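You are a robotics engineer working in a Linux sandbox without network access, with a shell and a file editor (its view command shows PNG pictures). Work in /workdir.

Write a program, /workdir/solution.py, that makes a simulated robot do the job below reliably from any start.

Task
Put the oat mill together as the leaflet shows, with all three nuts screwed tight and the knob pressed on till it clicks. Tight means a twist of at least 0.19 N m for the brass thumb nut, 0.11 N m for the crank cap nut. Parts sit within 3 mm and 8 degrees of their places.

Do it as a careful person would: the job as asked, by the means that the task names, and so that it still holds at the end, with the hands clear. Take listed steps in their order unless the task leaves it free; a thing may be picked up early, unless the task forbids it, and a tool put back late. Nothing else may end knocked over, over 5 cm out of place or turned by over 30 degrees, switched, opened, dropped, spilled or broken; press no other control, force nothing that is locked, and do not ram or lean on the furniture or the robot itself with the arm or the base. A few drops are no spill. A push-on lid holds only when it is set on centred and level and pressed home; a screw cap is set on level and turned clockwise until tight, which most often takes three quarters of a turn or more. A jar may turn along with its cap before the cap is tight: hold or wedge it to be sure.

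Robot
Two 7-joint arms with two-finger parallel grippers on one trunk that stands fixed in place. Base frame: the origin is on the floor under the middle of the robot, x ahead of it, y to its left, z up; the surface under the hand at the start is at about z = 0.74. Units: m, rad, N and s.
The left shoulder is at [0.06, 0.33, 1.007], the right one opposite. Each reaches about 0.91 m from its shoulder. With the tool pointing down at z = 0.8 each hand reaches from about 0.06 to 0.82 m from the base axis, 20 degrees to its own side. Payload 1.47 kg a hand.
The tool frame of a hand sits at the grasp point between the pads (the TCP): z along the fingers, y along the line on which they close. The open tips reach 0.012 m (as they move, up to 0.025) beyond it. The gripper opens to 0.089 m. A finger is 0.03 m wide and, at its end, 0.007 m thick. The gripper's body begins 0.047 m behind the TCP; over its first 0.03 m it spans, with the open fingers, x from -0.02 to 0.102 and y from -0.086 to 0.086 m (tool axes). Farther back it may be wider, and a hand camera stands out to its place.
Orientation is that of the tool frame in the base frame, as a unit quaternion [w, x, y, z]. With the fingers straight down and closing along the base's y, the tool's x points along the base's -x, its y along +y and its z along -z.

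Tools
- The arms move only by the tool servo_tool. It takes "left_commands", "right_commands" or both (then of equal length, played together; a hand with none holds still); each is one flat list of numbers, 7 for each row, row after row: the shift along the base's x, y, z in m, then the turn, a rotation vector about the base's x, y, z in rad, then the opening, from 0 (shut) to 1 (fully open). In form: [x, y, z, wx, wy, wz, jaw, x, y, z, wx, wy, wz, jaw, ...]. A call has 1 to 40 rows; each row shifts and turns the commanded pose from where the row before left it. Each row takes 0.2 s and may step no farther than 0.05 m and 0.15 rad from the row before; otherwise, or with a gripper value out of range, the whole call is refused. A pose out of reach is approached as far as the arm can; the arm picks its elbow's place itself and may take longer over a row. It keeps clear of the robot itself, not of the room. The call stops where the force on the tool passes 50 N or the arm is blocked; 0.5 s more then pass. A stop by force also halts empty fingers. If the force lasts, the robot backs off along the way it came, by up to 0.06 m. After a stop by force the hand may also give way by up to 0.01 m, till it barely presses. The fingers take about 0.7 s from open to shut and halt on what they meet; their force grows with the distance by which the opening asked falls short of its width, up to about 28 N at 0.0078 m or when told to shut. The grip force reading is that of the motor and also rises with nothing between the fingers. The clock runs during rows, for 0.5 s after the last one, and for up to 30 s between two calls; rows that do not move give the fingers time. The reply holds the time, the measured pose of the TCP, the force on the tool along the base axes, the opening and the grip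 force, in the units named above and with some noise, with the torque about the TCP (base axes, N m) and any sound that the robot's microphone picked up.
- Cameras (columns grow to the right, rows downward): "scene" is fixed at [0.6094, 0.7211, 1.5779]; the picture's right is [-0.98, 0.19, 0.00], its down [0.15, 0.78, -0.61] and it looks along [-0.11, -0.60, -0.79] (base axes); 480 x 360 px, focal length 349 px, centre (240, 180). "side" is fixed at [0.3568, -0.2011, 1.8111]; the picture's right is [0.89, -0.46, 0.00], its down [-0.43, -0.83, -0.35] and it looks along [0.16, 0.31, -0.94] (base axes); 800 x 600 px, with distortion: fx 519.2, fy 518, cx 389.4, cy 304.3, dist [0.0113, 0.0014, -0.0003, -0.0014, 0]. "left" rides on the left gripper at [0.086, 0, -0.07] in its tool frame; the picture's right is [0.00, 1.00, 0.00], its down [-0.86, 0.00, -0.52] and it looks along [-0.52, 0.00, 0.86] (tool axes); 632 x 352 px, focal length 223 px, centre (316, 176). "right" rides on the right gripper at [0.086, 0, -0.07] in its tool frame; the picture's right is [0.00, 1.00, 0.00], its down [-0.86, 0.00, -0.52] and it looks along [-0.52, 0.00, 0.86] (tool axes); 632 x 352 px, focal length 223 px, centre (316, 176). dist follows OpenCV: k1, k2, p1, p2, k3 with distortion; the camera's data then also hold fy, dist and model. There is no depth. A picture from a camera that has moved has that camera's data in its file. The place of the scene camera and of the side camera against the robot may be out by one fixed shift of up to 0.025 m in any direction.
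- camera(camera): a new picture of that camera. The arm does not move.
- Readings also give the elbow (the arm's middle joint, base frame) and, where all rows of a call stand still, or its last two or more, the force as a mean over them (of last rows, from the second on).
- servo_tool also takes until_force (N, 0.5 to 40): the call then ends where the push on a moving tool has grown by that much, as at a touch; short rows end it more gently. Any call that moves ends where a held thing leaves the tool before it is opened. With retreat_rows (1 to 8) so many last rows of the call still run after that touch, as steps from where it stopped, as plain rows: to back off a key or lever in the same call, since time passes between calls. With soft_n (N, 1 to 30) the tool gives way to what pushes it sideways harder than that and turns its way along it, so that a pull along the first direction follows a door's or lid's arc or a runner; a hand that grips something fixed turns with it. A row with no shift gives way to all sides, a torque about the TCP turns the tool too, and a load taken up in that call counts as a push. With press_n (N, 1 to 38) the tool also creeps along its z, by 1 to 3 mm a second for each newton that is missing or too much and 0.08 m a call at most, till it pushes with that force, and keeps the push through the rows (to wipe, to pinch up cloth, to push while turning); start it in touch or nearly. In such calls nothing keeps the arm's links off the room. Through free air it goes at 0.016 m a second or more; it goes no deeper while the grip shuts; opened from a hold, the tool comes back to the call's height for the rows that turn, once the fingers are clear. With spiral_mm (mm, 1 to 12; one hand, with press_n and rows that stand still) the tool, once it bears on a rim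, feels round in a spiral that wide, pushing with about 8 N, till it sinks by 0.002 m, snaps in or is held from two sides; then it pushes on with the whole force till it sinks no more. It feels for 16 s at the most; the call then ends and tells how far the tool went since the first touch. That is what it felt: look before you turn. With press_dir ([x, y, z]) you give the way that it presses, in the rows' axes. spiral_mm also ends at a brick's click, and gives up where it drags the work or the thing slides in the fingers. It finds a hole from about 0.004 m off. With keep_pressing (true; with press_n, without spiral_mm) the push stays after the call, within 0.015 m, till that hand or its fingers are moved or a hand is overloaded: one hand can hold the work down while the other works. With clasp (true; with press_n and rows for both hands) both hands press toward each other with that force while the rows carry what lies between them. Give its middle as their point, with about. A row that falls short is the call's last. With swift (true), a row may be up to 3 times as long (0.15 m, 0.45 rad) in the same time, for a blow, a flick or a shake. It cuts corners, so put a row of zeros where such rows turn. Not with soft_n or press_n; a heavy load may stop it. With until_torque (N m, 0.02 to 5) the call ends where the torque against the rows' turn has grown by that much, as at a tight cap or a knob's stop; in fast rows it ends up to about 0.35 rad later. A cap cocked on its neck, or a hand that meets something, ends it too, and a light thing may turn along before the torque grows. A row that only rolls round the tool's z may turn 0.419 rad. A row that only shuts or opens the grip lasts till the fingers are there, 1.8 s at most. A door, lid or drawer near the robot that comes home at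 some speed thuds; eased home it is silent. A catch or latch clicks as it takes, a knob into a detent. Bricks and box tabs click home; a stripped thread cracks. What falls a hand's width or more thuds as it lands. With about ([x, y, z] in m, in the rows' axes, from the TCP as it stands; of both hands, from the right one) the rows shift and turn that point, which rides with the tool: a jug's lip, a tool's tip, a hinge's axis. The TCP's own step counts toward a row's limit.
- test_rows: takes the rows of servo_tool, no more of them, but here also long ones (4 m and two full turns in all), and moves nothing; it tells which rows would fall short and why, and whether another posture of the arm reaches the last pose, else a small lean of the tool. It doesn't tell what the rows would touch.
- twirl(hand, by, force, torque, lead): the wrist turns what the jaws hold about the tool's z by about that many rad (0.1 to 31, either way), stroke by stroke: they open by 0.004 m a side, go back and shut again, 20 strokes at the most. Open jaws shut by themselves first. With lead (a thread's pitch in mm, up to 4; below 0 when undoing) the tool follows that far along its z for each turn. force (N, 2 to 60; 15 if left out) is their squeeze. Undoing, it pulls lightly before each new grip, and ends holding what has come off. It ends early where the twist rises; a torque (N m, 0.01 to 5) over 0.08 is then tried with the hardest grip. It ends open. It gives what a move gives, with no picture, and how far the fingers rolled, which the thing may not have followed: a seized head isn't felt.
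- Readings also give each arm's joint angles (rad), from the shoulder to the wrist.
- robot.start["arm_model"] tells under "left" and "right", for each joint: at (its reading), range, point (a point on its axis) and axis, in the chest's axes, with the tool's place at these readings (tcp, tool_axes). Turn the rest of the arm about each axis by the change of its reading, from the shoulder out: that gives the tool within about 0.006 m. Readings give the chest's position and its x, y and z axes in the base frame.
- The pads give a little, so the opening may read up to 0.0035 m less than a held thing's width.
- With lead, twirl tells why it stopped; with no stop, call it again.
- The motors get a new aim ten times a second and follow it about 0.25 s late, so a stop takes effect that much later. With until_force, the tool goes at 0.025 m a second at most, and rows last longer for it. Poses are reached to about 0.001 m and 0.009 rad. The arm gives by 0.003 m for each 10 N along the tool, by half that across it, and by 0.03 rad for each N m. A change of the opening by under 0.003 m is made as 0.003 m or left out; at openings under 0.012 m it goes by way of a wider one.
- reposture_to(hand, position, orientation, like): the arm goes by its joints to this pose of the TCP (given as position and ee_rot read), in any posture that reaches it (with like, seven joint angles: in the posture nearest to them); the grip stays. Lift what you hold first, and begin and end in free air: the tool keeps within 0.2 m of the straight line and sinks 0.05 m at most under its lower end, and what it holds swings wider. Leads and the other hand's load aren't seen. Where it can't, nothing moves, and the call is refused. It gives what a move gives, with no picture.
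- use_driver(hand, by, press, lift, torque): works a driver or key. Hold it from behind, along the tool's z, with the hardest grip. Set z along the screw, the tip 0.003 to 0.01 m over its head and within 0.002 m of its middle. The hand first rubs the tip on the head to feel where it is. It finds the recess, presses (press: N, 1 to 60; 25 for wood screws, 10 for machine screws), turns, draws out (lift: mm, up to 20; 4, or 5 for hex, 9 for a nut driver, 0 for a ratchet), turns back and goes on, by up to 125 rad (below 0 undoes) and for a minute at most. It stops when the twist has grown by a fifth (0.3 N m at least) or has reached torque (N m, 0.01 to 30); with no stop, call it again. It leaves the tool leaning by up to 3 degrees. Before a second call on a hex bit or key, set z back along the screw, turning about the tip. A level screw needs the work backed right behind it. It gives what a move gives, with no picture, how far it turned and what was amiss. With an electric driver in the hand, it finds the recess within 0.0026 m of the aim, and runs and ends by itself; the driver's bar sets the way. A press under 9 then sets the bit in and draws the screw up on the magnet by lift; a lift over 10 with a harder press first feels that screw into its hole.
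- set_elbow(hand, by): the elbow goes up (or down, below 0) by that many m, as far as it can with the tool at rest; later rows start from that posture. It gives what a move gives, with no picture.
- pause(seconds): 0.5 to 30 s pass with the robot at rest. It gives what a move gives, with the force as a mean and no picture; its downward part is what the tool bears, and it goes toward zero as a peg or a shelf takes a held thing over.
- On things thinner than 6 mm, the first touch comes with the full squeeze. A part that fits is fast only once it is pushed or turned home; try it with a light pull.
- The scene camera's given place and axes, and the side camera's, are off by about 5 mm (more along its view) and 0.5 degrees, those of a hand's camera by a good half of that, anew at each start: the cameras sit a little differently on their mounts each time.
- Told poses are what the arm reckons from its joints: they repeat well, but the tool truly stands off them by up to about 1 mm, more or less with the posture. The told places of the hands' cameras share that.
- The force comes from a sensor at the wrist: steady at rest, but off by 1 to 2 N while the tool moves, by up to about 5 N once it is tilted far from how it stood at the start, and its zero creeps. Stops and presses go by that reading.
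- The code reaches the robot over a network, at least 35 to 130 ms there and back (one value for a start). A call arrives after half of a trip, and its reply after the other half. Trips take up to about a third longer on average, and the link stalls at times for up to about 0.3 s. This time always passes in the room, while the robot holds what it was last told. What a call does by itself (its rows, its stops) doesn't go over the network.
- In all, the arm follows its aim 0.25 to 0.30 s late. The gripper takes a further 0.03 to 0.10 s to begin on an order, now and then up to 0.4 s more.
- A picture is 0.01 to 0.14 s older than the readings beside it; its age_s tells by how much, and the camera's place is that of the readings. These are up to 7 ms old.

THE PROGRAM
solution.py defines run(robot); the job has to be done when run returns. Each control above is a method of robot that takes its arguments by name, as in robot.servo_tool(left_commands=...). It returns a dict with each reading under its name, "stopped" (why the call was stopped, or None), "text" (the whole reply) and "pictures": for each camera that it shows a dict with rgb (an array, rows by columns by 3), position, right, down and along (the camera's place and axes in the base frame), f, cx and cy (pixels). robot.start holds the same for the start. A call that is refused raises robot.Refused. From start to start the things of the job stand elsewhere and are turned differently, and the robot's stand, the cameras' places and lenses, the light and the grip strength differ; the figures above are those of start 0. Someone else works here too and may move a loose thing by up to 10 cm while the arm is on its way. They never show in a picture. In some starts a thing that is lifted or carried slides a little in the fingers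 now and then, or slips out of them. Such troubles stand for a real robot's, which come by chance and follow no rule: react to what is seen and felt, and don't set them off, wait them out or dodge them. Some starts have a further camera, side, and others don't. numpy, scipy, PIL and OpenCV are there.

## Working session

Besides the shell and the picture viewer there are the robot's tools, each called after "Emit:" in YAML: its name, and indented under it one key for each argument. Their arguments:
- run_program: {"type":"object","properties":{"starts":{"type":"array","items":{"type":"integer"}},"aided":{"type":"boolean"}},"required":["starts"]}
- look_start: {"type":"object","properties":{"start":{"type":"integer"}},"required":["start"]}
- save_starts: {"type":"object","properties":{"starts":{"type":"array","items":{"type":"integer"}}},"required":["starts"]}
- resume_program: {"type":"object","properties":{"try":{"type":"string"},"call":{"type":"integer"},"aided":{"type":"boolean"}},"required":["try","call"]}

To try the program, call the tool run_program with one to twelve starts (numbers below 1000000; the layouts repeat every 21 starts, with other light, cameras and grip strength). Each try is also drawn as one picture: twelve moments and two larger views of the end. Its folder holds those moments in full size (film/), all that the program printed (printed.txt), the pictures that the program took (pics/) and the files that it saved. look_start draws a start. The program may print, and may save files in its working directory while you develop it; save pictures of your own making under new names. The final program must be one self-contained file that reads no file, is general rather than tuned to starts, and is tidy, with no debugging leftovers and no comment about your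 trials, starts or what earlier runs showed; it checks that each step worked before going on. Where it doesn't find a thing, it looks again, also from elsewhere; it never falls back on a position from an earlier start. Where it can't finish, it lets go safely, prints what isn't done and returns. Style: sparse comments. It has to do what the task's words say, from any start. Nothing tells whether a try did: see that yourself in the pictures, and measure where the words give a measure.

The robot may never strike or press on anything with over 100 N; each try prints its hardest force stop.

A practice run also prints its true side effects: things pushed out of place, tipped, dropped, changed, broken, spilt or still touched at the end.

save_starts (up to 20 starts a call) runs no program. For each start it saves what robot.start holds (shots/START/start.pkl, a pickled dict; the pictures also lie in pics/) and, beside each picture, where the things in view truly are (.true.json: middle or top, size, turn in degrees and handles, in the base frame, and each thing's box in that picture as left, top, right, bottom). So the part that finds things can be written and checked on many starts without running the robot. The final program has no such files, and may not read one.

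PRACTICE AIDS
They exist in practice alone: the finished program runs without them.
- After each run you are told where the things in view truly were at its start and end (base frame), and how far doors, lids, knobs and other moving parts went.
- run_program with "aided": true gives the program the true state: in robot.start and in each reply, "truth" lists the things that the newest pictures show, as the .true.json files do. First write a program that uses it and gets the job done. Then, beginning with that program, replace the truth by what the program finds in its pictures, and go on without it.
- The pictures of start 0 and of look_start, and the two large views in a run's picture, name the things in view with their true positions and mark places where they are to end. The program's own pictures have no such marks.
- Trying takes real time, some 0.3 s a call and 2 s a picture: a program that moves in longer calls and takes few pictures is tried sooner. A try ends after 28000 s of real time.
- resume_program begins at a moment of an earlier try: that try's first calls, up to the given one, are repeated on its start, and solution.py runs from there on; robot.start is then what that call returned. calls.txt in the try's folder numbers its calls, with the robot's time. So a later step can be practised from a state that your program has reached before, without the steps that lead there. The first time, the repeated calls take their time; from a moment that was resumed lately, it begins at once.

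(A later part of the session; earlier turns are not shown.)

Emit:
run_program:
  starts: [33,34,35,36,37,38,39,40,41,42,43,51]

```text
start 33: the simulator could not run this start; take another

start 34: the program ran to its end; ended at 1078 s after 526 calls; force stops 0; side effects: none; picture: runs/028_start34/film.png
truly, at the start (base frame, m): flour cup middle [0.329, -0.095, 0.767], turned -21.0 degrees; flour sieve middle [0.316, 0.406, 0.756], turned -25.0 degrees; spacer post middle [0.357, 0.269, 0.777], turned 148.0 degrees; spacer post middle [0.672, 0.381, 0.768], turned -1.0 degrees; spacer post middle [0.532, 0.3, 0.777], turned -90.0 degrees; spacer post middle [0.527, 0.396, 0.777], turned -114.0 degrees; burr deck middle [0.374, 0.074, 0.759], turned 92.0 degrees; mill axle middle [0.532, -0.125, 0.806], turned -90.0 degrees; cone burr middle [0.648, -0.217, 0.754], turned 10.0 degrees; ring burr middle [0.585, 0.25, 0.76], turned 5.0 degrees; mill hopper middle [0.445, 0.476, 0.761], turned -106.0 degrees; mill bridge middle [0.303, 0.04, 0.755], turned -90.0 degrees; mill crank middle [0.532, -0.349, 0.752], turned -16.0 degrees; brass thumb nut middle [0.306, -0.246, 0.757], turned 73.0 degrees; brass thumb nut middle [0.494, -0.192, 0.757], turned 79.0 degrees; crank cap nut middle [0.442, -0.265, 0.758], turned -90.0 degrees
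truly, at the end (base frame, m): flour cup middle [0.509, 0.005, 0.787], turned 161.0 degrees; flour sieve middle [0.508, 0.004, 0.809], turned -79.0 degrees; spacer post middle [0.544, 0.061, 0.797], turned -98.0 degrees; spacer post middle [0.672, 0.381, 0.768], turned -1.0 degrees; spacer post middle [0.475, -0.051, 0.797], turned 159.0 degrees; spacer post middle [0.526, 0.396, 0.777], turned -114.0 degrees; burr deck middle [0.51, 0.006, 0.835], turned -122.0 degrees; mill axle middle [0.504, 0.009, 0.887], turned -51.0 degrees; cone burr middle [0.507, 0.008, 0.86], turned 10.0 degrees; ring burr middle [0.616, 0.25, 0.756], turned -14.0 degrees; mill hopper middle [0.445, 0.476, 0.761], turned -106.0 degrees; mill bridge middle [0.302, 0.04, 0.755], turned -90.0 degrees; mill crank middle [0.532, -0.349, 0.752], turned -16.0 degrees; brass thumb nut middle [0.305, -0.246, 0.757], turned 73.0 degrees; brass thumb nut middle [0.493, -0.192, 0.757], turned 79.0 degrees; crank cap nut middle [0.441, -0.265, 0.758], turned -90.0 degrees

start 35: the simulator could not run this start; take another

start 36: the simulator could not run this start; take another

start 37: the simulator could not run this start; take another

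start 38: the program ran to its end; ended at 2531 s after 1270 calls; force stops 0; side effects: none; picture: runs/028_start38/film.png
truly, at the start (base frame, m): flour cup middle [0.401, 0.171, 0.767], turned 43.0 degrees; flour sieve middle [0.735, 0.38, 0.749], turned 134.0 degrees; spacer post middle [0.736, 0.274, 0.768], turned 19.0 degrees; spacer post middle [0.614, 0.111, 0.777], turned -41.0 degrees; spacer post middle [0.632, 0.25, 0.777], turned -90.0 degrees; spacer post middle [0.388, 0.233, 0.777], turned 6.0 degrees; burr deck middle [0.475, -0.01, 0.759], turned -90.0 degrees; mill axle middle [0.632, -0.175, 0.806], turned -90.0 degrees; cone burr middle [0.796, -0.239, 0.754], turned -145.0 degrees; ring burr middle [0.442, 0.334, 0.76], turned -172.0 degrees; mill hopper middle [0.584, 0.415, 0.761], turned 1.0 degrees; mill bridge middle [0.382, 0.004, 0.755], turned -64.0 degrees; mill crank middle [0.384, -0.142, 0.757], turned 176.0 degrees; brass thumb nut middle [0.349, -0.235, 0.748], turned 33.0 degrees; brass thumb nut middle [0.695, -0.343, 0.757], turned -50.0 degrees; crank cap nut middle [0.542, -0.315, 0.758], turned -90.0 degrees
truly, at the end (base frame, m):

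start 39: the program ran to its end; ended at 1461 s after 621 calls; force stops 0; side effects: none; picture: runs/028_start39/film.png
truly, at the start (base frame, m): flour cup middle [0.463, -0.158, 0.765], turned -163.0 degrees; flour sieve middle [0.458, 0.253, 0.754], turned 75.0 degrees; spacer post middle [0.793, 0.291, 0.777], turned -78.0 degrees; spacer post middle [0.701, 0.223, 0.777], turned 1.0 degrees; spacer post middle [0.732, 0.25, 0.777], turned -90.0 degrees; spacer post middle [0.543, 0.263, 0.777], turned -94.0 degrees; burr deck middle [0.575, -0.01, 0.759], turned -90.0 degrees; mill axle middle [0.732, -0.175, 0.806], turned -90.0 degrees; cone burr middle [0.663, -0.445, 0.754], turned -170.0 degrees; ring burr middle [0.671, 0.322, 0.76], turned -36.0 degrees; mill hopper middle [0.597, 0.172, 0.77], turned -173.0 degrees; mill bridge middle [0.457, 0.058, 0.746], turned -86.0 degrees; mill crank middle [0.573, -0.158, 0.761], turned 99.0 degrees; brass thumb nut middle [0.627, -0.25, 0.757], turned -148.0 degrees; brass thumb nut middle [0.796, -0.249, 0.757], turned 171.0 degrees; crank cap nut middle [0.642, -0.315, 0.758], turned -90.0 degrees
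truly, at the end (base frame, m): flour cup middle [0.683, -0.011, 0.787], turned 76.0 degrees; flour sieve middle [0.683, -0.012, 0.809], turned -160.0 degrees; spacer post middle [0.682, -0.076, 0.865], turned -10.0 degrees; spacer post middle [0.682, 0.055, 0.797], turned -17.0 degrees; spacer post middle [0.682, -0.076, 0.797], turned 8.0 degrees; spacer post middle [0.682, 0.055, 0.865], turned 169.0 degrees; burr deck middle [0.682, -0.011, 0.835], turned 90.0 degrees; mill axle middle [0.682, -0.011, 0.882], turned -91.0 degrees; cone burr middle [0.682, -0.011, 0.854], turned -97.0 degrees; ring burr middle [0.682, -0.011, 0.848], turned -90.0 degrees; mill hopper middle [0.683, -0.012, 0.866], turned -88.0 degrees; mill bridge middle [0.682, -0.011, 0.899], turned -90.0 degrees; mill crank middle [0.681, -0.048, 0.924], turned -91.0 degrees; brass thumb nut middle [0.682, 0.056, 0.913], turned 104.0 degrees; brass thumb nut middle [0.682, -0.076, 0.913], turned -163.0 degrees; crank cap nut middle [0.682, -0.011, 0.944], turned 53.0 degrees

start 40: the simulator could not run this start; take another

start 41: the simulator could not run this start; take another

start 42: the simulator could not run this start; take another

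start 43: the simulator could not run this start; take another

start 51: the simulator could not run this start; take another
```

```bash
cd /workdir; dev/sm 28
```

```text
33(12): 
34(13): found-knob_1.03/62° found-flour_sieve_1.29/21° found-flour_cup_1.25/0° [0#138 flour cup has been moved.] p4#276x1 found-ring_burr_1.11/1° [7#368 fingers missed ring burr.] found-ring_burr_1.10/2° [7#393 fingers missed ring burr.] found-ring_burr_1.11/2° [7#418 fingers missed ring burr.] found-ring_burr_1.12/1° [7#443 fingers missed ring burr.] found-ring_burr_1.11/1° [7#468 fingers missed ring burr.] found-ring_burr_1.13/2° [7#496 fingers missed ring burr.] found-ring_burr_1.05/13° [7#524 Stopped: fingers missed ring burr] cpu280
35(14): 
36(15): 
37(16): 
38(17): found-crank_1.20/21° found-knob_1.20/84° p1#156x4 p2#193x41 [2#275 spacer post does not go in.] p2#331x3 p4#395x42 [4#482 burr deck does not go in.] slid4:5 found-burr_deck_1.18/0° [4#523 burr deck has been moved.] [4#533 burr deck slipped out of fingers.] found-burr_deck_1.19/0° p4#567x1 p5#599x1 p6#631x14 slid7:4 p7#698x28 [12#898 thumb nut slipped out of fingers.] found-thumb_nut_0.96/173° p12#945x41 [12#1027 thumb nut does not go in.] found-thumb_nut_1.35/0° [13#1111 thumb nut cannot be taken as it lies.] found-thumb_nut_1.36/0° [13#1137 thumb nut cannot be taken as it lies.] found-thumb_nut_1.35/1° [13#1163 thumb nut cannot be taken as it lies.] found-thumb_nut_1.36/1° [13#1189 thumb nut cannot be taken as it lies.] found-thumb_nut_1.35/0° [13#1215 thumb nut cannot be taken as it lies.] found-thumb_nut_1.35/0° [13#1241 thumb nut cannot be taken as it lies.] found-thumb_nut_1.35/0° [
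39(18): found-knob_1.18/85° p4#252x2 p6#318x1 p9#413x1 [15#619 hand cannot get there.] [15#619 hand cannot get there.] [15#619 hand cannot get there.] [15#619 hand cannot get there.] [15#619 hand cannot get there.] [15#619 hand cannot get there.] [15#619 Stopped: hand cannot get there] cpu209
40(19): 
41(20): 
42(0): 
43(1): 
51(9): 
```

```bash
cd /workdir; for s in 33 35 36 37 40 41 42 43 51 34 38 39; do d=runs/028_start$s; echo "$s: $(ls $d | wc -l) files; $(wc -l < $d/log.txt) lines; $(stat -c %y $d/log.txt | cut -c12-19) $(tail -1 $d/log.txt | cut -c1-90)"; done; ls -la runs/028_start33; free -m; nproc; df -h /workdir | tail -1; du -sh runs
```

```text
33: 4 files; 56 lines; 14:54:52   #83 112s r repos  -> [ 359.7 -290.2 1087.3] F [-0.1 -0.3 -0.1] w88.9  
35: 4 files; 57 lines; 14:55:04   #84 106s r repos  -> [ 359.7 -290.2 1087.4] F [ 0.4 -0.6  0.4] w88.8  
36: 4 files; 56 lines; 14:55:17   #83 109s r repos  -> [ 359.4 -290.  1086.6] F [-0.1 -0.2  0.3] w88.8  
37: 4 files; 56 lines; 14:54:55   #83 114s r repos  -> [ 359.1 -290.4 1086.9] F [0.7 0.4 0. ] w88.8  
40: 4 files; 56 lines; 14:55:07   #83 111s r repos  -> [ 359.9 -290.  1087.3] F [0.1 0.  0.2] w88.7  
41: 4 files; 56 lines; 14:54:50   #83 106s r repos  -> [ 359.7 -289.6 1087.2] F [ 0.5 -0.3  0.2] w88.8  
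42: 4 files; 56 lines; 14:55:18   #83 108s r repos  -> [ 360.1 -290.6 1086.5] F [ 0.  -0.2 -0.1] w88.9  
43: 4 files; 57 lines; 14:54:47   #84 106s r repos  -> [ 359.3 -289.8 1086.8] F [-0.2  0.1  0.1] w88.8  
51: 4 files; 56 lines; 14:55:06   #83 110s r repos  -> [ 360.  -290.  1086.9] F [ 0.   0.2 -0.5] w88.8  
34: 24 files; 600 lines; 15:33:33 END cpu 279.969803288 calls 526
38: 35 files; 1557 lines; 16:26:19 END cpu 594.985870881 calls 1270
39: 26 files; 753 lines; 15:51:05 END cpu 208.76093206299998 calls 621
total 128
drwxr-xr-x  4 agent agent   4096 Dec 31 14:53 .
drwxr-xr-x 59 agent agent   4096 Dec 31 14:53 ..
drwxr-xr-x  2 agent agent   4096 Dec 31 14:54 .link
-rw-r--r--  1 agent agent   4352 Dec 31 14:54 log.txt
drwxr-xr-x  2 agent agent   4096 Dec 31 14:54 pics
-rw-r--r--  1 agent agent      0 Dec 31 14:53 printed.txt
-rw-r--r--  1 agent agent 103357 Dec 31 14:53 solution.py
               total        used        free      shared  buff/cache   available
Mem:            3984         307        3742          13         117        3677
Swap:              0           0           0
2
/dev/vda        252G  3.9G   78G   5% /
2.4G	runs
```

```bash
cd /workdir; cat mk.sh; ls src dev; wc src/*.py; cat src/10_geometry.py src/15_hand.py src/20_shapes.py src/30_view.py
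```

```text
#!/bin/sh
# usage: mk.sh [dev files]  -> solution.py
cd /workdir; cat src/*.py > solution.py; for f in "$@"; do echo >> solution.py; cat dev/$f.py >> solution.py; done; python -m py_compile solution.py
dev:
ba.py
ba2.py
c1.py
c2.py
c3.py
c4.py
c5.py
c6.py
c7.py
c8.py
cache_b18_0.pkl
cache_b18_1.pkl
cache_b18_10.pkl
cache_b18_11.pkl
cache_b18_2.pkl
cache_b18_3.pkl
cache_b18_4.pkl
cache_b18_5.pkl
cache_b18_6.pkl
cache_b18_7.pkl
cache_b18_8.pkl
cache_b18_9.pkl
cal18.pkl
common.py
d1.py
draw.py
e1.py
e2.py
e3.py
e4.py
ed.py
explib.py
f1.py
f2.py
f3.py
fits.py
found18.pkl
hook.py
lg
lib.py
m1.py
mkres.py
p1.py
prep.py
q.py
q2.py
res.py
sm
t1.py
t2.py
t3.py
t4.py
t5.py
true18.pkl
vs.py
world21.py
x1.py
x2.py

src:
10_geometry.py
15_hand.py
20_shapes.py
30_view.py
35_calibrate.py
40_kin.py
41_arm.py
50_bench.py
60_find.py
70_plan.py
80_job.py
90_mill.py
  115   368  2673 src/10_geometry.py
   60   408  2905 src/15_hand.py
  217  1472 11287 src/20_shapes.py
  206  1041  8754 src/30_view.py
   66   417  3391 src/35_calibrate.py
   51   343  2589 src/40_kin.py
  137   716  6532 src/41_arm.py
  172  1089  8970 src/50_bench.py
  245  1609 13172 src/60_find.py
  160  1085  7951 src/70_plan.py
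  264  1417 12952 src/80_job.py
  323  1744 15900 src/90_mill.py
 2016 11709 97076 total
"""Assembles the oat mill: finds the parts with the hand cameras and fits them in the leaflet's order."""
import collections
import contextlib
import copy
import functools
import itertools

import cv2
import numpy as np
from scipy import ndimage
from scipy.optimize import least_squares
from scipy.spatial import cKDTree
from scipy.spatial.transform import Rotation

MM = 1e-3
DEG = np.pi / 180
EX, EY, EZ = np.eye(3)
DOWN = np.diag([-1.0, 1.0, -1.0])
inv = np.linalg.inv


class Trouble(Exception):
    """A step did not work out; it may be tried again."""


class Refusal(Trouble):
    """The robot would not make a move."""


# Geometry

def rot(vector):
    return Rotation.from_rotvec(np.array(vector, float)).as_matrix()


def rotvec(R):
    return Rotation.from_matrix(np.array(R[..., :3, :3])).as_rotvec()


def frame(p=(0, 0, 0), R=np.eye(3)):
    p, R = np.asarray(p, float), np.asarray(R)
    T = np.zeros(np.broadcast_shapes(p.shape[:-1], R.shape[:-2]) + (4, 4))
    T[..., :3, :3], T[..., :3, 3], T[..., 3, 3] = R[..., :3, :3], p, 1
    return T


def spin(angle):
    return frame(R=rot(np.multiply.outer(angle, EZ)))


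def apply(T, points):
    return np.asarray(points) @ T[:3, :3].T + T[:3, 3]


def apply_all(Ts, points):
    return points @ Ts[:, :3, :3].transpose(0, 2, 1) + Ts[:, None, :3, 3]


def shifted(T, by):
    return frame(T[..., :3, 3] + by, T)


def turned(T, vector, about):
    R = rot(vector)
    return frame(about - R @ about, R) @ T


def norm(v):
    return np.linalg.norm(v, axis=-1)


def unit(v):
    return v / np.maximum(norm(v), 1e-12)[..., None]


def dot(a, b):
    return (a * b).sum(-1)


def wrap(angle, period=2 * np.pi):
    return (angle + period / 2) % period - period / 2


def circle(step):
    return np.arange(0, 360, step) * DEG


def heading(angle):
    return np.stack([np.cos(angle), np.sin(angle), np.zeros_like(angle)], -1)


def bearing(v):
    return np.arctan2(v[..., 1], v[..., 0])


def swing(a, b):
    """Rotation vector of the shortest turn from direction a to direction b."""
    axis = np.cross(a, b)
    return unit(axis) * np.arctan2(norm(axis), dot(a, b))[..., None]


def lean(T):
    return np.arccos(np.clip(T[..., 2, 2], -1, 1))


def is_near(A, B, distance):
    return norm((A - B)[:3, 3]) + 0.05 * norm(rotvec(A @ inv(B))) < distance


def line(A, B, step):
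    """Poses along the straight way from A to B, without A."""
    shift, turn = (B - A)[:3, 3], rotvec(B @ inv(A))
    count = int(np.ceil(max(norm(shift) / step, norm(turn) / min(0.12, 15 * step), 1)))
    share = np.arange(1, count + 1)[:, None] / count
    return frame(A[:3, 3] + share * shift, rot(share * turn) @ A[:3, :3])


# The hand, in its tool frame

FULL_OPENING = 0.0887
FINGERTIPS = (0, 1, 4, 5)


def fingertip(width):
    """How far the tips reach beyond the tool's origin; they swing on links as they shut."""
    return np.sqrt(0.055 ** 2 - (0.0355 - (FULL_OPENING - width) / 2) ** 2) - 0.030


def finger_outline(width):
    """Points and tangents along the edges that the fingertips show to the hand's camera."""
    sides = np.array([[[-10, 0, -2.1], [9, 0, -2.1]], [[-14.3, 0, -33], [-14.3, 0, -8]],
                      [[15, 3.5, -2.2], [15, 5.5, -2.2]], [[15, 7.45, -5], [15, 7.45, -16]]])
    sides = sides * MM + [0, width / 2, fingertip(width)]
    first, last = np.r_[sides, sides * [1, -1, 1]].transpose(1, 0, 2)
    return np.concatenate(np.linspace(first, last, 12, axis=1)), np.repeat(unit(last - first), 12, 0)


def hand_boxes(width):
    h, t = width / 2 / MM, fingertip(width) / MM
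    finger = np.array([[[-15.5, h, t - 10], [15.5, h + 7, t]],
                       [[-15.5, h, t - 40], [15.5, h + 12, t - 10]],
                       [[-14, h, t - 70], [14, h + 26, t - 40]],
                       [[-8, h, -90], [8, min(h + 53, 87), t - 52]]])
    body = [[[-22, -54, -60], [22, 54, -47]], [[-26, -54, -77], [26, 54, -60]], [[-32, -54, -100], [32, 54, -77]],
            [[-40, -54, -190], [40, 54, -100]], [[-60, -17, -130], [80, 17, -80]], [[70, -17, -104], [114, 17, -65]],
            [[-55, -55, -290], [55, 55, -190]]]
    return np.concatenate([finger, np.sort(finger * [1, -1, 1], axis=1), body]) * MM


def swept_boxes(shut, opened):
    a, b = hand_boxes(shut), hand_boxes(opened)
    return np.stack([np.minimum(a, b)[:, 0], np.maximum(a, b)[:, 1]], 1)


def box_corners(boxes):
    return np.array([corner for box in boxes for corner in itertools.product(*box.T)])


def box_gaps(Ts, boxes, points, enough):
    """For each pose of the boxes, their least distance from the points; that of the fingertips counts double."""
    gaps = np.full(len(Ts), float(enough))
    low, high = boxes[:, 0].min(0) - enough, boxes[:, 1].max(0) + enough
    for first in range(0, len(Ts), 72):
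        batch = Ts[first:first + 72]
        corners = apply_all(batch, box_corners(boxes))
        near = points[((points > corners.min((0, 1)) - enough) & (points < corners.max((0, 1)) + enough)).all(1)]
        back = np.float32(inv(batch))
        local = back[:, :3, :3] @ np.float32(near.T) + back[:, :3, 3:]
        owner, index = np.nonzero(((local > np.float32(low)[:, None]) & (local < np.float32(high)[:, None])).all(1))
        local = np.ascontiguousarray(local[owner, :, index].T)
        for k, (a, b) in enumerate(np.float32(boxes[..., None])):
            distance = (abs(local - (a + b) / 2) - (b - a) / 2).max(0) * (2 if k in FINGERTIPS else 1)
            close = distance < enough
            np.minimum.at(gaps, first + owner[close], np.float64(distance[close]))
    return gaps


# Shapes; their measures are given in millimetres

class Outline:
    """A closed polygon, listed counter-clockwise."""

    def __init__(self, corners):
        self.corners = np.array(corners, float)
        self.sides = np.roll(self.corners, -1, 0) - self.corners
        self.sharp = dot(unit(self.sides), unit(np.roll(self.sides, 1, 0))) < np.cos(32 * DEG)
        self.origin = self.corners.min(0) - 1
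        cells = np.int32(np.round((self.corners - self.origin) * 10))
        self.raster = cv2.fillPoly(np.zeros(cells.max(0) + 10, np.uint8), [cells[:, ::-1].copy()], 1) > 0

    def holds(self, a, b):
        return self.raster[tuple(np.clip(np.int32((v - o) * 10 + 0.5), 0, n - 1)
                                 for v, o, n in zip((a, b), self.origin, self.raster.shape))]

    def walk(self, step):
        lengths = norm(self.sides)
        at = spread(0, lengths.sum(), step)
        side = np.searchsorted(np.cumsum(lengths), at)
        share = 1 - (np.cumsum(lengths)[side] - at) / lengths[side]
        return self.corners[side] + share[:, None] * self.sides[side], unit(self.sides[side])


def spread(low, high, step):
    count = max(1, round((high - low) / step))
    return low + (np.arange(count) + 0.5) * (high - low) / count


class Lathe:
    """A solid of revolution about a vertical axis through (x, 0)."""

    def __init__(self, profile, x=0.0, cut=False):
        self.profile, self.x, self.cut = Outline(profile), x, cut
        self.high = self.profile.corners[:, 1].max()

    def holds(self, x, y, z):
        return self.profile.holds(np.hypot(x - self.x, y), z)

    def creases(self, step):
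        for r, z in self.profile.corners[self.profile.sharp & (self.profile.corners[:, 0] > 0)]:
            angle = spread(0, 2 * np.pi, min(step / r, 0.6))
            yield np.c_[r * heading(angle) + [self.x, 0, z], heading(angle + np.pi / 2)]

    def flanks(self, step):
        at, along = self.profile.walk(step)
        outward = (along[:, 1] > 0.2) & (not self.cut)
        return np.c_[np.full(len(at), self.x) * MM, at * MM, along][outward]


class Prism:
    def __init__(self, outline, low, high, cut=False):
        self.outline, self.low, self.high, self.cut = Outline(outline), low, high, cut

    def holds(self, x, y, z):
        return self.outline.holds(x, y) & (z >= self.low - 0.01) & (z <= self.high + 0.01)

    def creases(self, step):
        at, along = self.outline.walk(step)
        for z in (self.low, self.high):
            yield np.c_[at, np.full(len(at), z), along, np.zeros(len(at))]
        for x, y in self.outline.corners[self.outline.sharp]:
            yield np.array([[x, y, z, 0, 0, 1] for z in spread(self.low, self.high, step)])

    def flanks(self, step):
        return np.zeros((0, 5))


def tube(inner, outer, low, high, **options):
    return Lathe([(inner, low), (outer, low), (outer, high), (inner, high)], **options)


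def block(x0, x1, half, low, high, **options):
    return Prism([(x0, -half), (x1, -half), (x1, half), (x0, half)], low, high, **options)


def rounded(x0, x1, half, radius, low, high):
    y = half - radius
    centres = [(x1 - radius, y), (x0 + radius, y), (x0 + radius, -y), (x1 - radius, -y)]
    arcs = [centre + radius * heading((k + np.linspace(0, 1, 7)) * np.pi / 2)[:, :2] for k, centre in enumerate(centres)]
    return Prism(np.concatenate(arcs), low, high)


def hexagon(across_flats, low, high, **options):
    return Prism(across_flats / 3 ** 0.5 * heading(np.arange(30, 360, 60) * DEG)[:, :2], low, high, **options)


class Shape:
    """A part: its edges to match against pictures and its bulk for hiding and clearance."""

    def __init__(self, name, pieces, grip=None, period=0, step=1.2, opaque=True):
        self.name, self.pieces, self.grip, self.opaque = name, pieces, grip, opaque
        self.period, self.step = period * DEG, step * MM
        creases = np.concatenate([edge for piece in pieces for edge in piece.creases(step)])
        around = np.array([self.holds(*(creases[:, :3] + d).T) for d in itertools.product((-0.3, 0.3), repeat=3)])
        creases = creases[around.any(0) & ~around.all(0)]
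        self.creases, self.tangents = creases[:, :3] * MM, creases[:, 3:]
        self.flanks = np.concatenate([piece.flanks(step) for piece in pieces])
        self.box = np.array([self.creases.min(0), self.creases.max(0)])
        self.box[1, 2] = max(piece.high for piece in pieces) * MM
        self.centre, self.height = self.box.mean(0), self.box[1, 2]
        self.long = self.box[1, 0] > 2 * self.box[1, 1]
        self.radius = norm(self.creases - self.centre).max()
        self.cell = self.step / 3
        self.origin = self.box[0] - 2 * self.cell
        axes = [np.arange(low, high + 3 * self.cell, self.cell) for low, high in zip(self.origin, self.box[1])]
        solid = self.holds(*[axis / MM for axis in np.ix_(*axes)])
        self.core = ndimage.minimum_filter(solid, 2, origin=-1)
        skin = np.argwhere(solid & ~ndimage.binary_erosion(solid)) * self.cell + self.origin
        self.skin = np.r_[thin_out(self.creases, 2 * MM), thin_out(skin, max(4, step) * MM)]
        ways = unit(np.random.default_rng(0).normal(size=(300, 3)))
        self.hull = thin_out(self.skin[(ways @ self.skin.T).argmax(1)], self.radius / 8)
        self.bulk = thin_out(np.argwhere(ndimage.binary_erosion(solid)) * self.cell + self.origin, self.radius / 4)

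    def holds(self, x, y, z):
        inside = False
        for piece in self.pieces:
            inside = inside & ~piece.holds(x, y, z) if piece.cut else inside | piece.holds(x, y, z)
        return inside

    def hides(self, points, eye):
        rays = unit(eye - points)
        near, far = ray_spans(points, rays, self.box[None])
        near, far = np.maximum(near[:, 0], 1.5 * self.cell), far[:, 0]
        hidden = (far > near) & self.opaque
        if hidden.any():
            depth = near[hidden, None] + np.arange(0, (far - near).max(), 2 * self.cell)
            cells = np.int32((points[hidden, None] + depth[..., None] * rays[hidden, None] - self.origin) / self.cell)
            index = np.ravel_multi_index(cells.transpose(2, 0, 1), self.core.shape, mode="clip")
            hidden[hidden] = self.core.ravel()[index].any(1)
        return hidden

    def edges(self, eye):
        """Points and tangents of the creases and outlines that are seen from eye."""
        x, r, z, dr, dz = self.flanks.T
        cosine = (r + dr / dz * (eye[2] - z)) / np.hypot(eye[0] - x, eye[1])
        x, r, z, dr, dz, cosine = np.tile(np.c_[self.flanks, cosine][abs(cosine) < 1], (2, 1)).T
        out = heading(np.arctan2(eye[1], eye[0] - x) + np.arccos(cosine) * np.repeat([1, -1], len(x) // 2))
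        points = np.r_[self.creases, r[:, None] * out + np.c_[x, 0 * x, z]]
        tangents = np.r_[self.tangents, dr[:, None] * out + dz[:, None] * EZ]
        seen = ~self.hides(points + np.r_[0 * self.creases, out * self.cell], eye)
        return points[seen], tangents[seen]


def thin_out(points, cell):
    points = points[np.random.default_rng(0).permutation(len(points))]
    keys = np.floor(points / cell) @ [1, 1e4, 1e8]
    return points[np.unique(keys, return_index=True)[1]]


def ray_spans(starts, rays, boxes):
    """Where each ray enters and leaves each box."""
    scale = 1 / np.where(rays == 0, 1e-12, rays)[:, None]
    a, b = (boxes[:, 0] - starts[:, None]) * scale, (boxes[:, 1] - starts[:, None]) * scale
    return np.minimum(a, b).max(2), np.maximum(a, b).min(2)


class Grip:
    """Where the pads may bear on a part: all round it, or on flats that face the given bearings."""

    def __init__(self, width, low, high, flats=(), offsets=(0,), at=np.eye(4)):
        self.width, self.low, self.high, self.flat, self.offsets = width * MM, low, high, bool(flats), offsets
        self.frame = at
        self.yaws = (np.array(flats or range(0, 360, 10)) - 90) * DEG


ROD_X, PIN_X = 66, 75
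SIDES = (90, 270)
ROD_HOLES = [tube(0, 3.6, 0, 12, x=x, cut=True) for x in (-ROD_X, ROD_X)]
RODS = [Lathe([(0, 19), (3, 19), (2.8, 168), (0, 168)], x=x) for x in (-ROD_X, ROD_X)]

BOARD = Shape("board", [block(-360, 360, 160, -9, 0)], period=180, step=6)
PEG = Shape("peg", [tube(0, 2.5, 0, 16)])
HOLDER = Shape("axle holder", [tube(3.3, 14, 0, 12)])
REST = Shape("crank rest", [block(-7, 7, 20, 0, 20)], period=180, step=2)
FIXTURES = [(HOLDER, 165, 95), (REST, 242, -95)] + [(PEG, -150 - 55 * k, 95) for k in range(4)]
CARD = Shape("leaflet", [Prism([(0, 0), (154, 0), (154, 267)], -214, 214)], period=360, step=12, opaque=False)

BASE = Shape("base", [rounded(-95, 95, 50, 12, 0, 19), tube(28.5, 32, 19, 22), *RODS], period=180, step=3)
THREADS = {x: Shape(f"thread at {x}", [tube(0, 2.8, 155, 168, x=rod) for rod in (-ROD_X, ROD_X) if x in (rod, 0)], period=180, step=0.6)
           for x in (-ROD_X, 0, ROD_X)}
CUP = Shape("flour cup", [Lathe([(0, 0), (27, 0), (27, 37), (24.5, 37), (24.5, 2), (0, 2)])],
            Grip(54, 8, 37), step=2)
SIEVE = Shape("flour sieve", [Lathe([(0, 0), (23, 0), (23, 6), (27, 6), (27, 18), (24.4, 18), (20.4, 7), (20.4, 1), (0, 1)])],
              Grip(54, 6, 18), step=2)
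POST = Shape("spacer post", [tube(3.6, 9, 0, 56)], Grip(18, 10, 56))
DECK = Shape("burr deck", [tube(23, 27, 12, 20), block(-28, 28, 4.2, 12, 20, cut=True), block(-82, 82, 28, 0, 12),
                           tube(0, 17.5, 0, 12, cut=True), block(-1.5, 1.5, 18, 8, 12), tube(0, 7, 0, 12),
                           tube(0, 3.3, 0, 12, cut=True), *ROD_HOLES],
             Grip(56, 0, 12, SIDES, (0, -14, 14, -28, 28)), 180, 2)
AXLE = Shape("axle", [tube(0, 3, 0, 12), tube(0, 7, 12, 15), hexagon(8, 15, 101.5), tube(0, 2.6, 101.5, 113)],
             Grip(8, 60, 101, range(0, 360, 60)), 60, 1.5)
CONE = Shape("cone burr", [Lathe([(0, 0), (14, 0), (14, 3), (9.3, 16), (8.8, 17), (8.8, 28), (0, 28)]),
                           hexagon(8.6, 0, 28, cut=True)], Grip(17.6, 17, 28), 60, 1)
RING = Shape("ring burr", [block(-27, 27, 3, 0, 6), tube(0, 21.8, 0, 21.8),
                           Lathe([(0, 0), (15.8, 0), (14.7, 21.8), (0, 21.8)], cut=True)], Grip(44, 6, 21), 180)
HOPPER = Shape("hopper", [tube(22.6, 26.4, 0, 15.6), Lathe([(22.6, 16.2), (26.4, 16.2), (28.5, 42), (25.8, 42)])],
               Grip(57, 28, 42), step=2, opaque=False)
BRIDGE = Shape("bridge", [block(-82, 82, 12, 0, 12), tube(0, 8.5, 0, 12), tube(0, 5.2, 0, 12, cut=True), *ROD_HOLES],
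               Grip(24, 0, 12, SIDES, (0, -14, 14, -28, 28, -42, 42)), 180, 2)
NUT = Shape("thumb nut", [Lathe([(3, 0), (6, 0), (6, 5.5), (12.7, 6.2), (12.9, 11), (12.6, 16), (3, 16)])],
            Grip(26, 6, 15.5))
CRANK = Shape("crank", [tube(0, 9, 0, 24), rounded(3, 81, 6, 5.9, 20, 24), tube(0, 2.5, 24, 40, x=PIN_X),
                        hexagon(8.6, 0, 24, cut=True)], Grip(18, 0, 24, SIDES), 360)
CAP = Shape("cap nut", [Lathe([(3, 0), (12, 0), (12, 12.6), (8.5, 16), (4.5, 17.5), (0, 18), (0, 12), (3, 12)])],
            Grip(24, 0, 12))
KNOB = Shape("knob", [Lathe([(2.7, 0), (10.5, 0), (10.5, 17.5), (12.3, 22.5), (13, 29.5), (7, 34), (0, 34), (0, 16), (2.7, 16)])],
             Grip(26, 22, 32))
PIN_GRIP = Grip(5, 25, 40, at=frame(PIN_X * MM * EX))
REVERSIBLE = (POST, BRIDGE)


def reversed_pose(shape, T):
    return turned(T, np.pi * T[:3, 0], apply(T, shape.centre))


# Pictures

class Camera:
    """A hand camera: where it is said to sit on the tool, and how it truly sits against that."""

    def __init__(self):
        self.mounts = []
        self.error = np.eye(4)
        self.table_shade = np.float32([-0.03, 5.1, -0.17])

    @property
    def mount(self):
        T = np.mean(self.mounts[:40], axis=0)
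        return frame(T[:3, 3], rot(rotvec(T)))


def told_pose(picture):
    R = np.c_[picture["right"], picture["down"], picture["along"]]
    return frame(picture["position"], rot(rotvec(R)))


def pixels(picture, pose, points):
    lens = np.array([[picture["f"], 0, picture["cx"] - 0.5], [0, picture["f"], picture["cy"] - 0.5], [0, 0, 1]]) @ pose[:3, :3].T
    local = lens @ np.reshape(points, (-1, 3)).T - lens @ pose[:3, 3:]
    return np.where(local[2] > 1e-3, local[:2] / np.maximum(local[2], 1e-3), -1e3).T.reshape(np.shape(points)[:-1] + (2,))


def sample(image, at, method=cv2.INTER_LINEAR):
    if at.ndim == 2:
        return sample(image, at[None], method)[0] if len(at) else np.zeros((0,) + image.shape[2:])
    return cv2.remap(image, np.ascontiguousarray(at, np.float32), None, method)


class View:
    def __init__(self, picture, camera, width, load=()):
        self.picture, self.camera, self.width, self.load = picture, camera, width, load
        self.rgb = np.ascontiguousarray(picture["rgb"], np.uint8)
        self.told = told_pose(picture)
        self.tool = self.told @ inv(camera.mount)
        self.hand = hand_boxes(width)[:9] + np.array([[-1, 0, -1], [1, 0, 1]]) * MM

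    @property
    def pose(self):
        return self.told @ self.camera.error

    @property
    def eye(self):
        return self.pose[:3, 3]

    def smooth(self):
        return cv2.GaussianBlur(np.float32(self.rgb), (0, 0), 0.7)

    def grain(self):
        """Edge direction at each pixel as a doubled angle, near unit length where the edge is clear."""
        gx, gy = (cv2.Scharr(self.smooth, -1, *d, scale=1 / 32) for d in ((1, 0), (0, 1)))
        xx, yy, xy = dot(gx, gx), dot(gy, gy), dot(gx, gy)
        energy = 0.5 * (xx + yy) + 0.5 * cv2.dilate(xx + yy, np.ones((3, 3))) + 20
        return np.dstack([xx - yy, 2 * xy]) / energy[..., None]

    def soft_grain(self):
        return cv2.GaussianBlur(self.grain, (0, 0), 1.2)

    def free(self):
        """Mask of the pixels that the fingers leave free."""
        height, width = self.rgb.shape[:2]
        shown = self.shows(self.eye + self.rays(np.mgrid[2:width:4, 2:height:4].T.reshape(-1, 2)))
        return cv2.resize(np.uint8(shown).reshape(len(range(2, height, 4)), -1), (width, height))

    def from_tool(self):
        view = copy.copy(self)
        view.told, view.tool, view.load = self.camera.mount, np.eye(4), ()
        return view

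    def pixels(self, points):
        return pixels(self.picture, self.pose, points)

    def rays(self, at):
        centre = self.picture["cx"] - 0.5, self.picture["cy"] - 0.5
        return unit(np.c_[at - centre, np.full(len(at), self.picture["f"])]) @ self.pose[:3, :3].T

    def shows(self, points):
        at = self.pixels(points)
        inside = ((at > 3) & (at < np.array(self.rgb.shape[1::-1]) - 4)).all(1)
        to_tool = inv(self.tool)
        local = apply(to_tool, points)
        near, far = ray_spans(local, unit(apply(to_tool, self.eye) - local), self.hand)
        return inside & ~(far > np.maximum(near, 0)).any(1)

    def edges(self, shape, T, others=()):
        """The shape's edges in this picture: points, pixels, normals, and pixel shift per point shift."""
        pose = self.pose
        points, tangents = shape.edges(apply(inv(T), pose[:3, 3]))
        points, tangents = apply(T, points), tangents @ T[:3, :3].T
        seen = self.shows(points)
        for other in (*others, *self.load):
            back = inv(other.pose)
            seen &= ~other.shape.hides(apply(back, points), apply(back, pose[:3, 3]))
        across = np.cross(unit(points - pose[:3, 3]), tangents)
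        seen &= norm(across) > 0.25
        points, across = points[seen], across[seen]
        normals = across @ pose[:3, :2]
        depth = (points - pose[:3, 3]) @ pose[:3, 2]
        return points, self.pixels(points), unit(normals), across * (self.picture["f"] / depth / norm(normals))[:, None]

    def offsets(self, at, normals, reach):
        """How far along each normal the likeliest edge in the picture lies, and how clear it is."""
        steps = np.arange(-np.ceil(reach) - 1.5, np.ceil(reach) + 1.6, 0.5)
        line = at[:, None] + steps[:, None] * normals[:, None]
        colours = sample(self.smooth, line, cv2.INTER_CUBIC)
        slope = norm(colours[:, 2:] - colours[:, :-2])
        before, here, after = slope[:, :-2], slope[:, 1:-1], slope[:, 2:]
        clear = dot(sample(self.grain, line[:, 2:-2]), doubled(normals)[:, None]).clip(0) * (here >= before) * (here > after)
        best = np.argmax(clear * here ** 0.3 * np.exp(-(steps[2:-2] / reach) ** 2), axis=1)
        pick = np.arange(len(at)), best
        fine = 0.25 * (after - before)[pick] / np.maximum((2 * here - before - after)[pick], 1e-6)
        return steps[2:-2][best] + fine.clip(-0.25, 0.25), clear[pick] ** 2


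def doubled(normals):
    x, y = normals.T
    return np.c_[x * x - y * y, 2 * x * y]


def balanced(normals, weights):
    """Weights for edges such that plain stripes, as of wood or a shadow, bear out nothing."""
    return weights * (1 - doubled(normals) @ np.average(doubled(normals), 0, weights))


class Thing:
    def __init__(self, shape, pose):
        self.shape, self.pose = shape, pose

    @property
    def centre(self):
        return apply(self.pose, self.shape.centre)

    @property
    def skin(self):
        return apply(self.pose, self.shape.skin)


class Tracing:
    """A shape's edges just as one picture shows them, to tell later whether it has shifted."""

    def __init__(self, shape, T, view):
        points, at, normals, gain = view.edges(shape, T)
        offsets, clear = view.offsets(at, normals, 1.5) if len(at) else np.zeros((2, 0))
        points = points + gain * (offsets / dot(gain, gain))[:, None]
        self.centre = shape.centre
        self.points = apply(inv(T), points[clear > 0.2])
        self.tangents = unit(np.cross(gain, points - view.eye))[clear > 0.2] @ T[:3, :3]

    def edges(self, eye):
        return self.points, self.tangents


def support(shape, T, views, others=()):
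    """How many of the shape's edges the pictures bear out, and of how many; its outline counts for more than its creases."""
    found, count = 0, 20
    for view in views:
        _, at, normals, _ = view.edges(shape, T, others)
        if len(at):
            beyond = normals @ cv2.convexHull(np.ascontiguousarray(at, np.float32))[:, 0].T - dot(normals, at)[:, None]
            weights = balanced(normals, np.where(np.minimum(beyond.max(1), -beyond.min(1)) < 0.7, 3, 1))
            found += weights @ dot(sample(view.grain, at), doubled(normals))
            count += weights.sum()
    return np.array([found, count])


def agreement(shape, T, views, others=()):
    return np.divide(*support(shape, T, views, others))


def leeway(shift, turn, axes=np.eye(3)):
    """Stiffness of a pose that is known within shift (mm) and turn (degrees) along the given axes."""
    R = np.kron(np.eye(2), axes[:3, :3])
    return R @ np.diag(np.r_[np.ones(3) * shift * MM, np.ones(3) * turn * DEG] ** -2) @ R.T


def refine(shape, T, views, stiffness=leeway(10, 20), reaches=(4, 3, 2, 1.5, 1, 1), others=(), anchor=None, pivot=None):
    """Slides the pose until the shape's edges lie on those of the pictures."""
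    anchor = T if anchor is None else anchor
    pivot = shape.centre if pivot is None else pivot
    for reach in reaches:
        centre = apply(T, pivot)
        rows = [np.zeros((0, 8))]
        for view in views:
            points, at, normals, gain = view.edges(shape, T, others)
            if len(points):
                rows.append(np.column_stack([gain, np.cross(points - centre, gain), *view.offsets(at, normals, reach)]))
        rows = np.concatenate(rows)
        J, offsets, clear = rows[:, :6], rows[:, 6], rows[:, 7]
        strayed = np.r_[centre - apply(anchor, pivot), rotvec(T @ inv(anchor))]
        step, scale = np.zeros(6), reach
        for _ in range(4):
            weighted = J.T * (clear / reach / (1 + ((offsets - J @ step) / scale) ** 2) ** 2)
            step = np.linalg.solve(weighted @ J + stiffness, weighted @ offsets - stiffness @ strayed)
            scale = max(0.7 * scale, 0.6)
        T = shifted(turned(T, step[3:], centre), step[:3])
    return T
```

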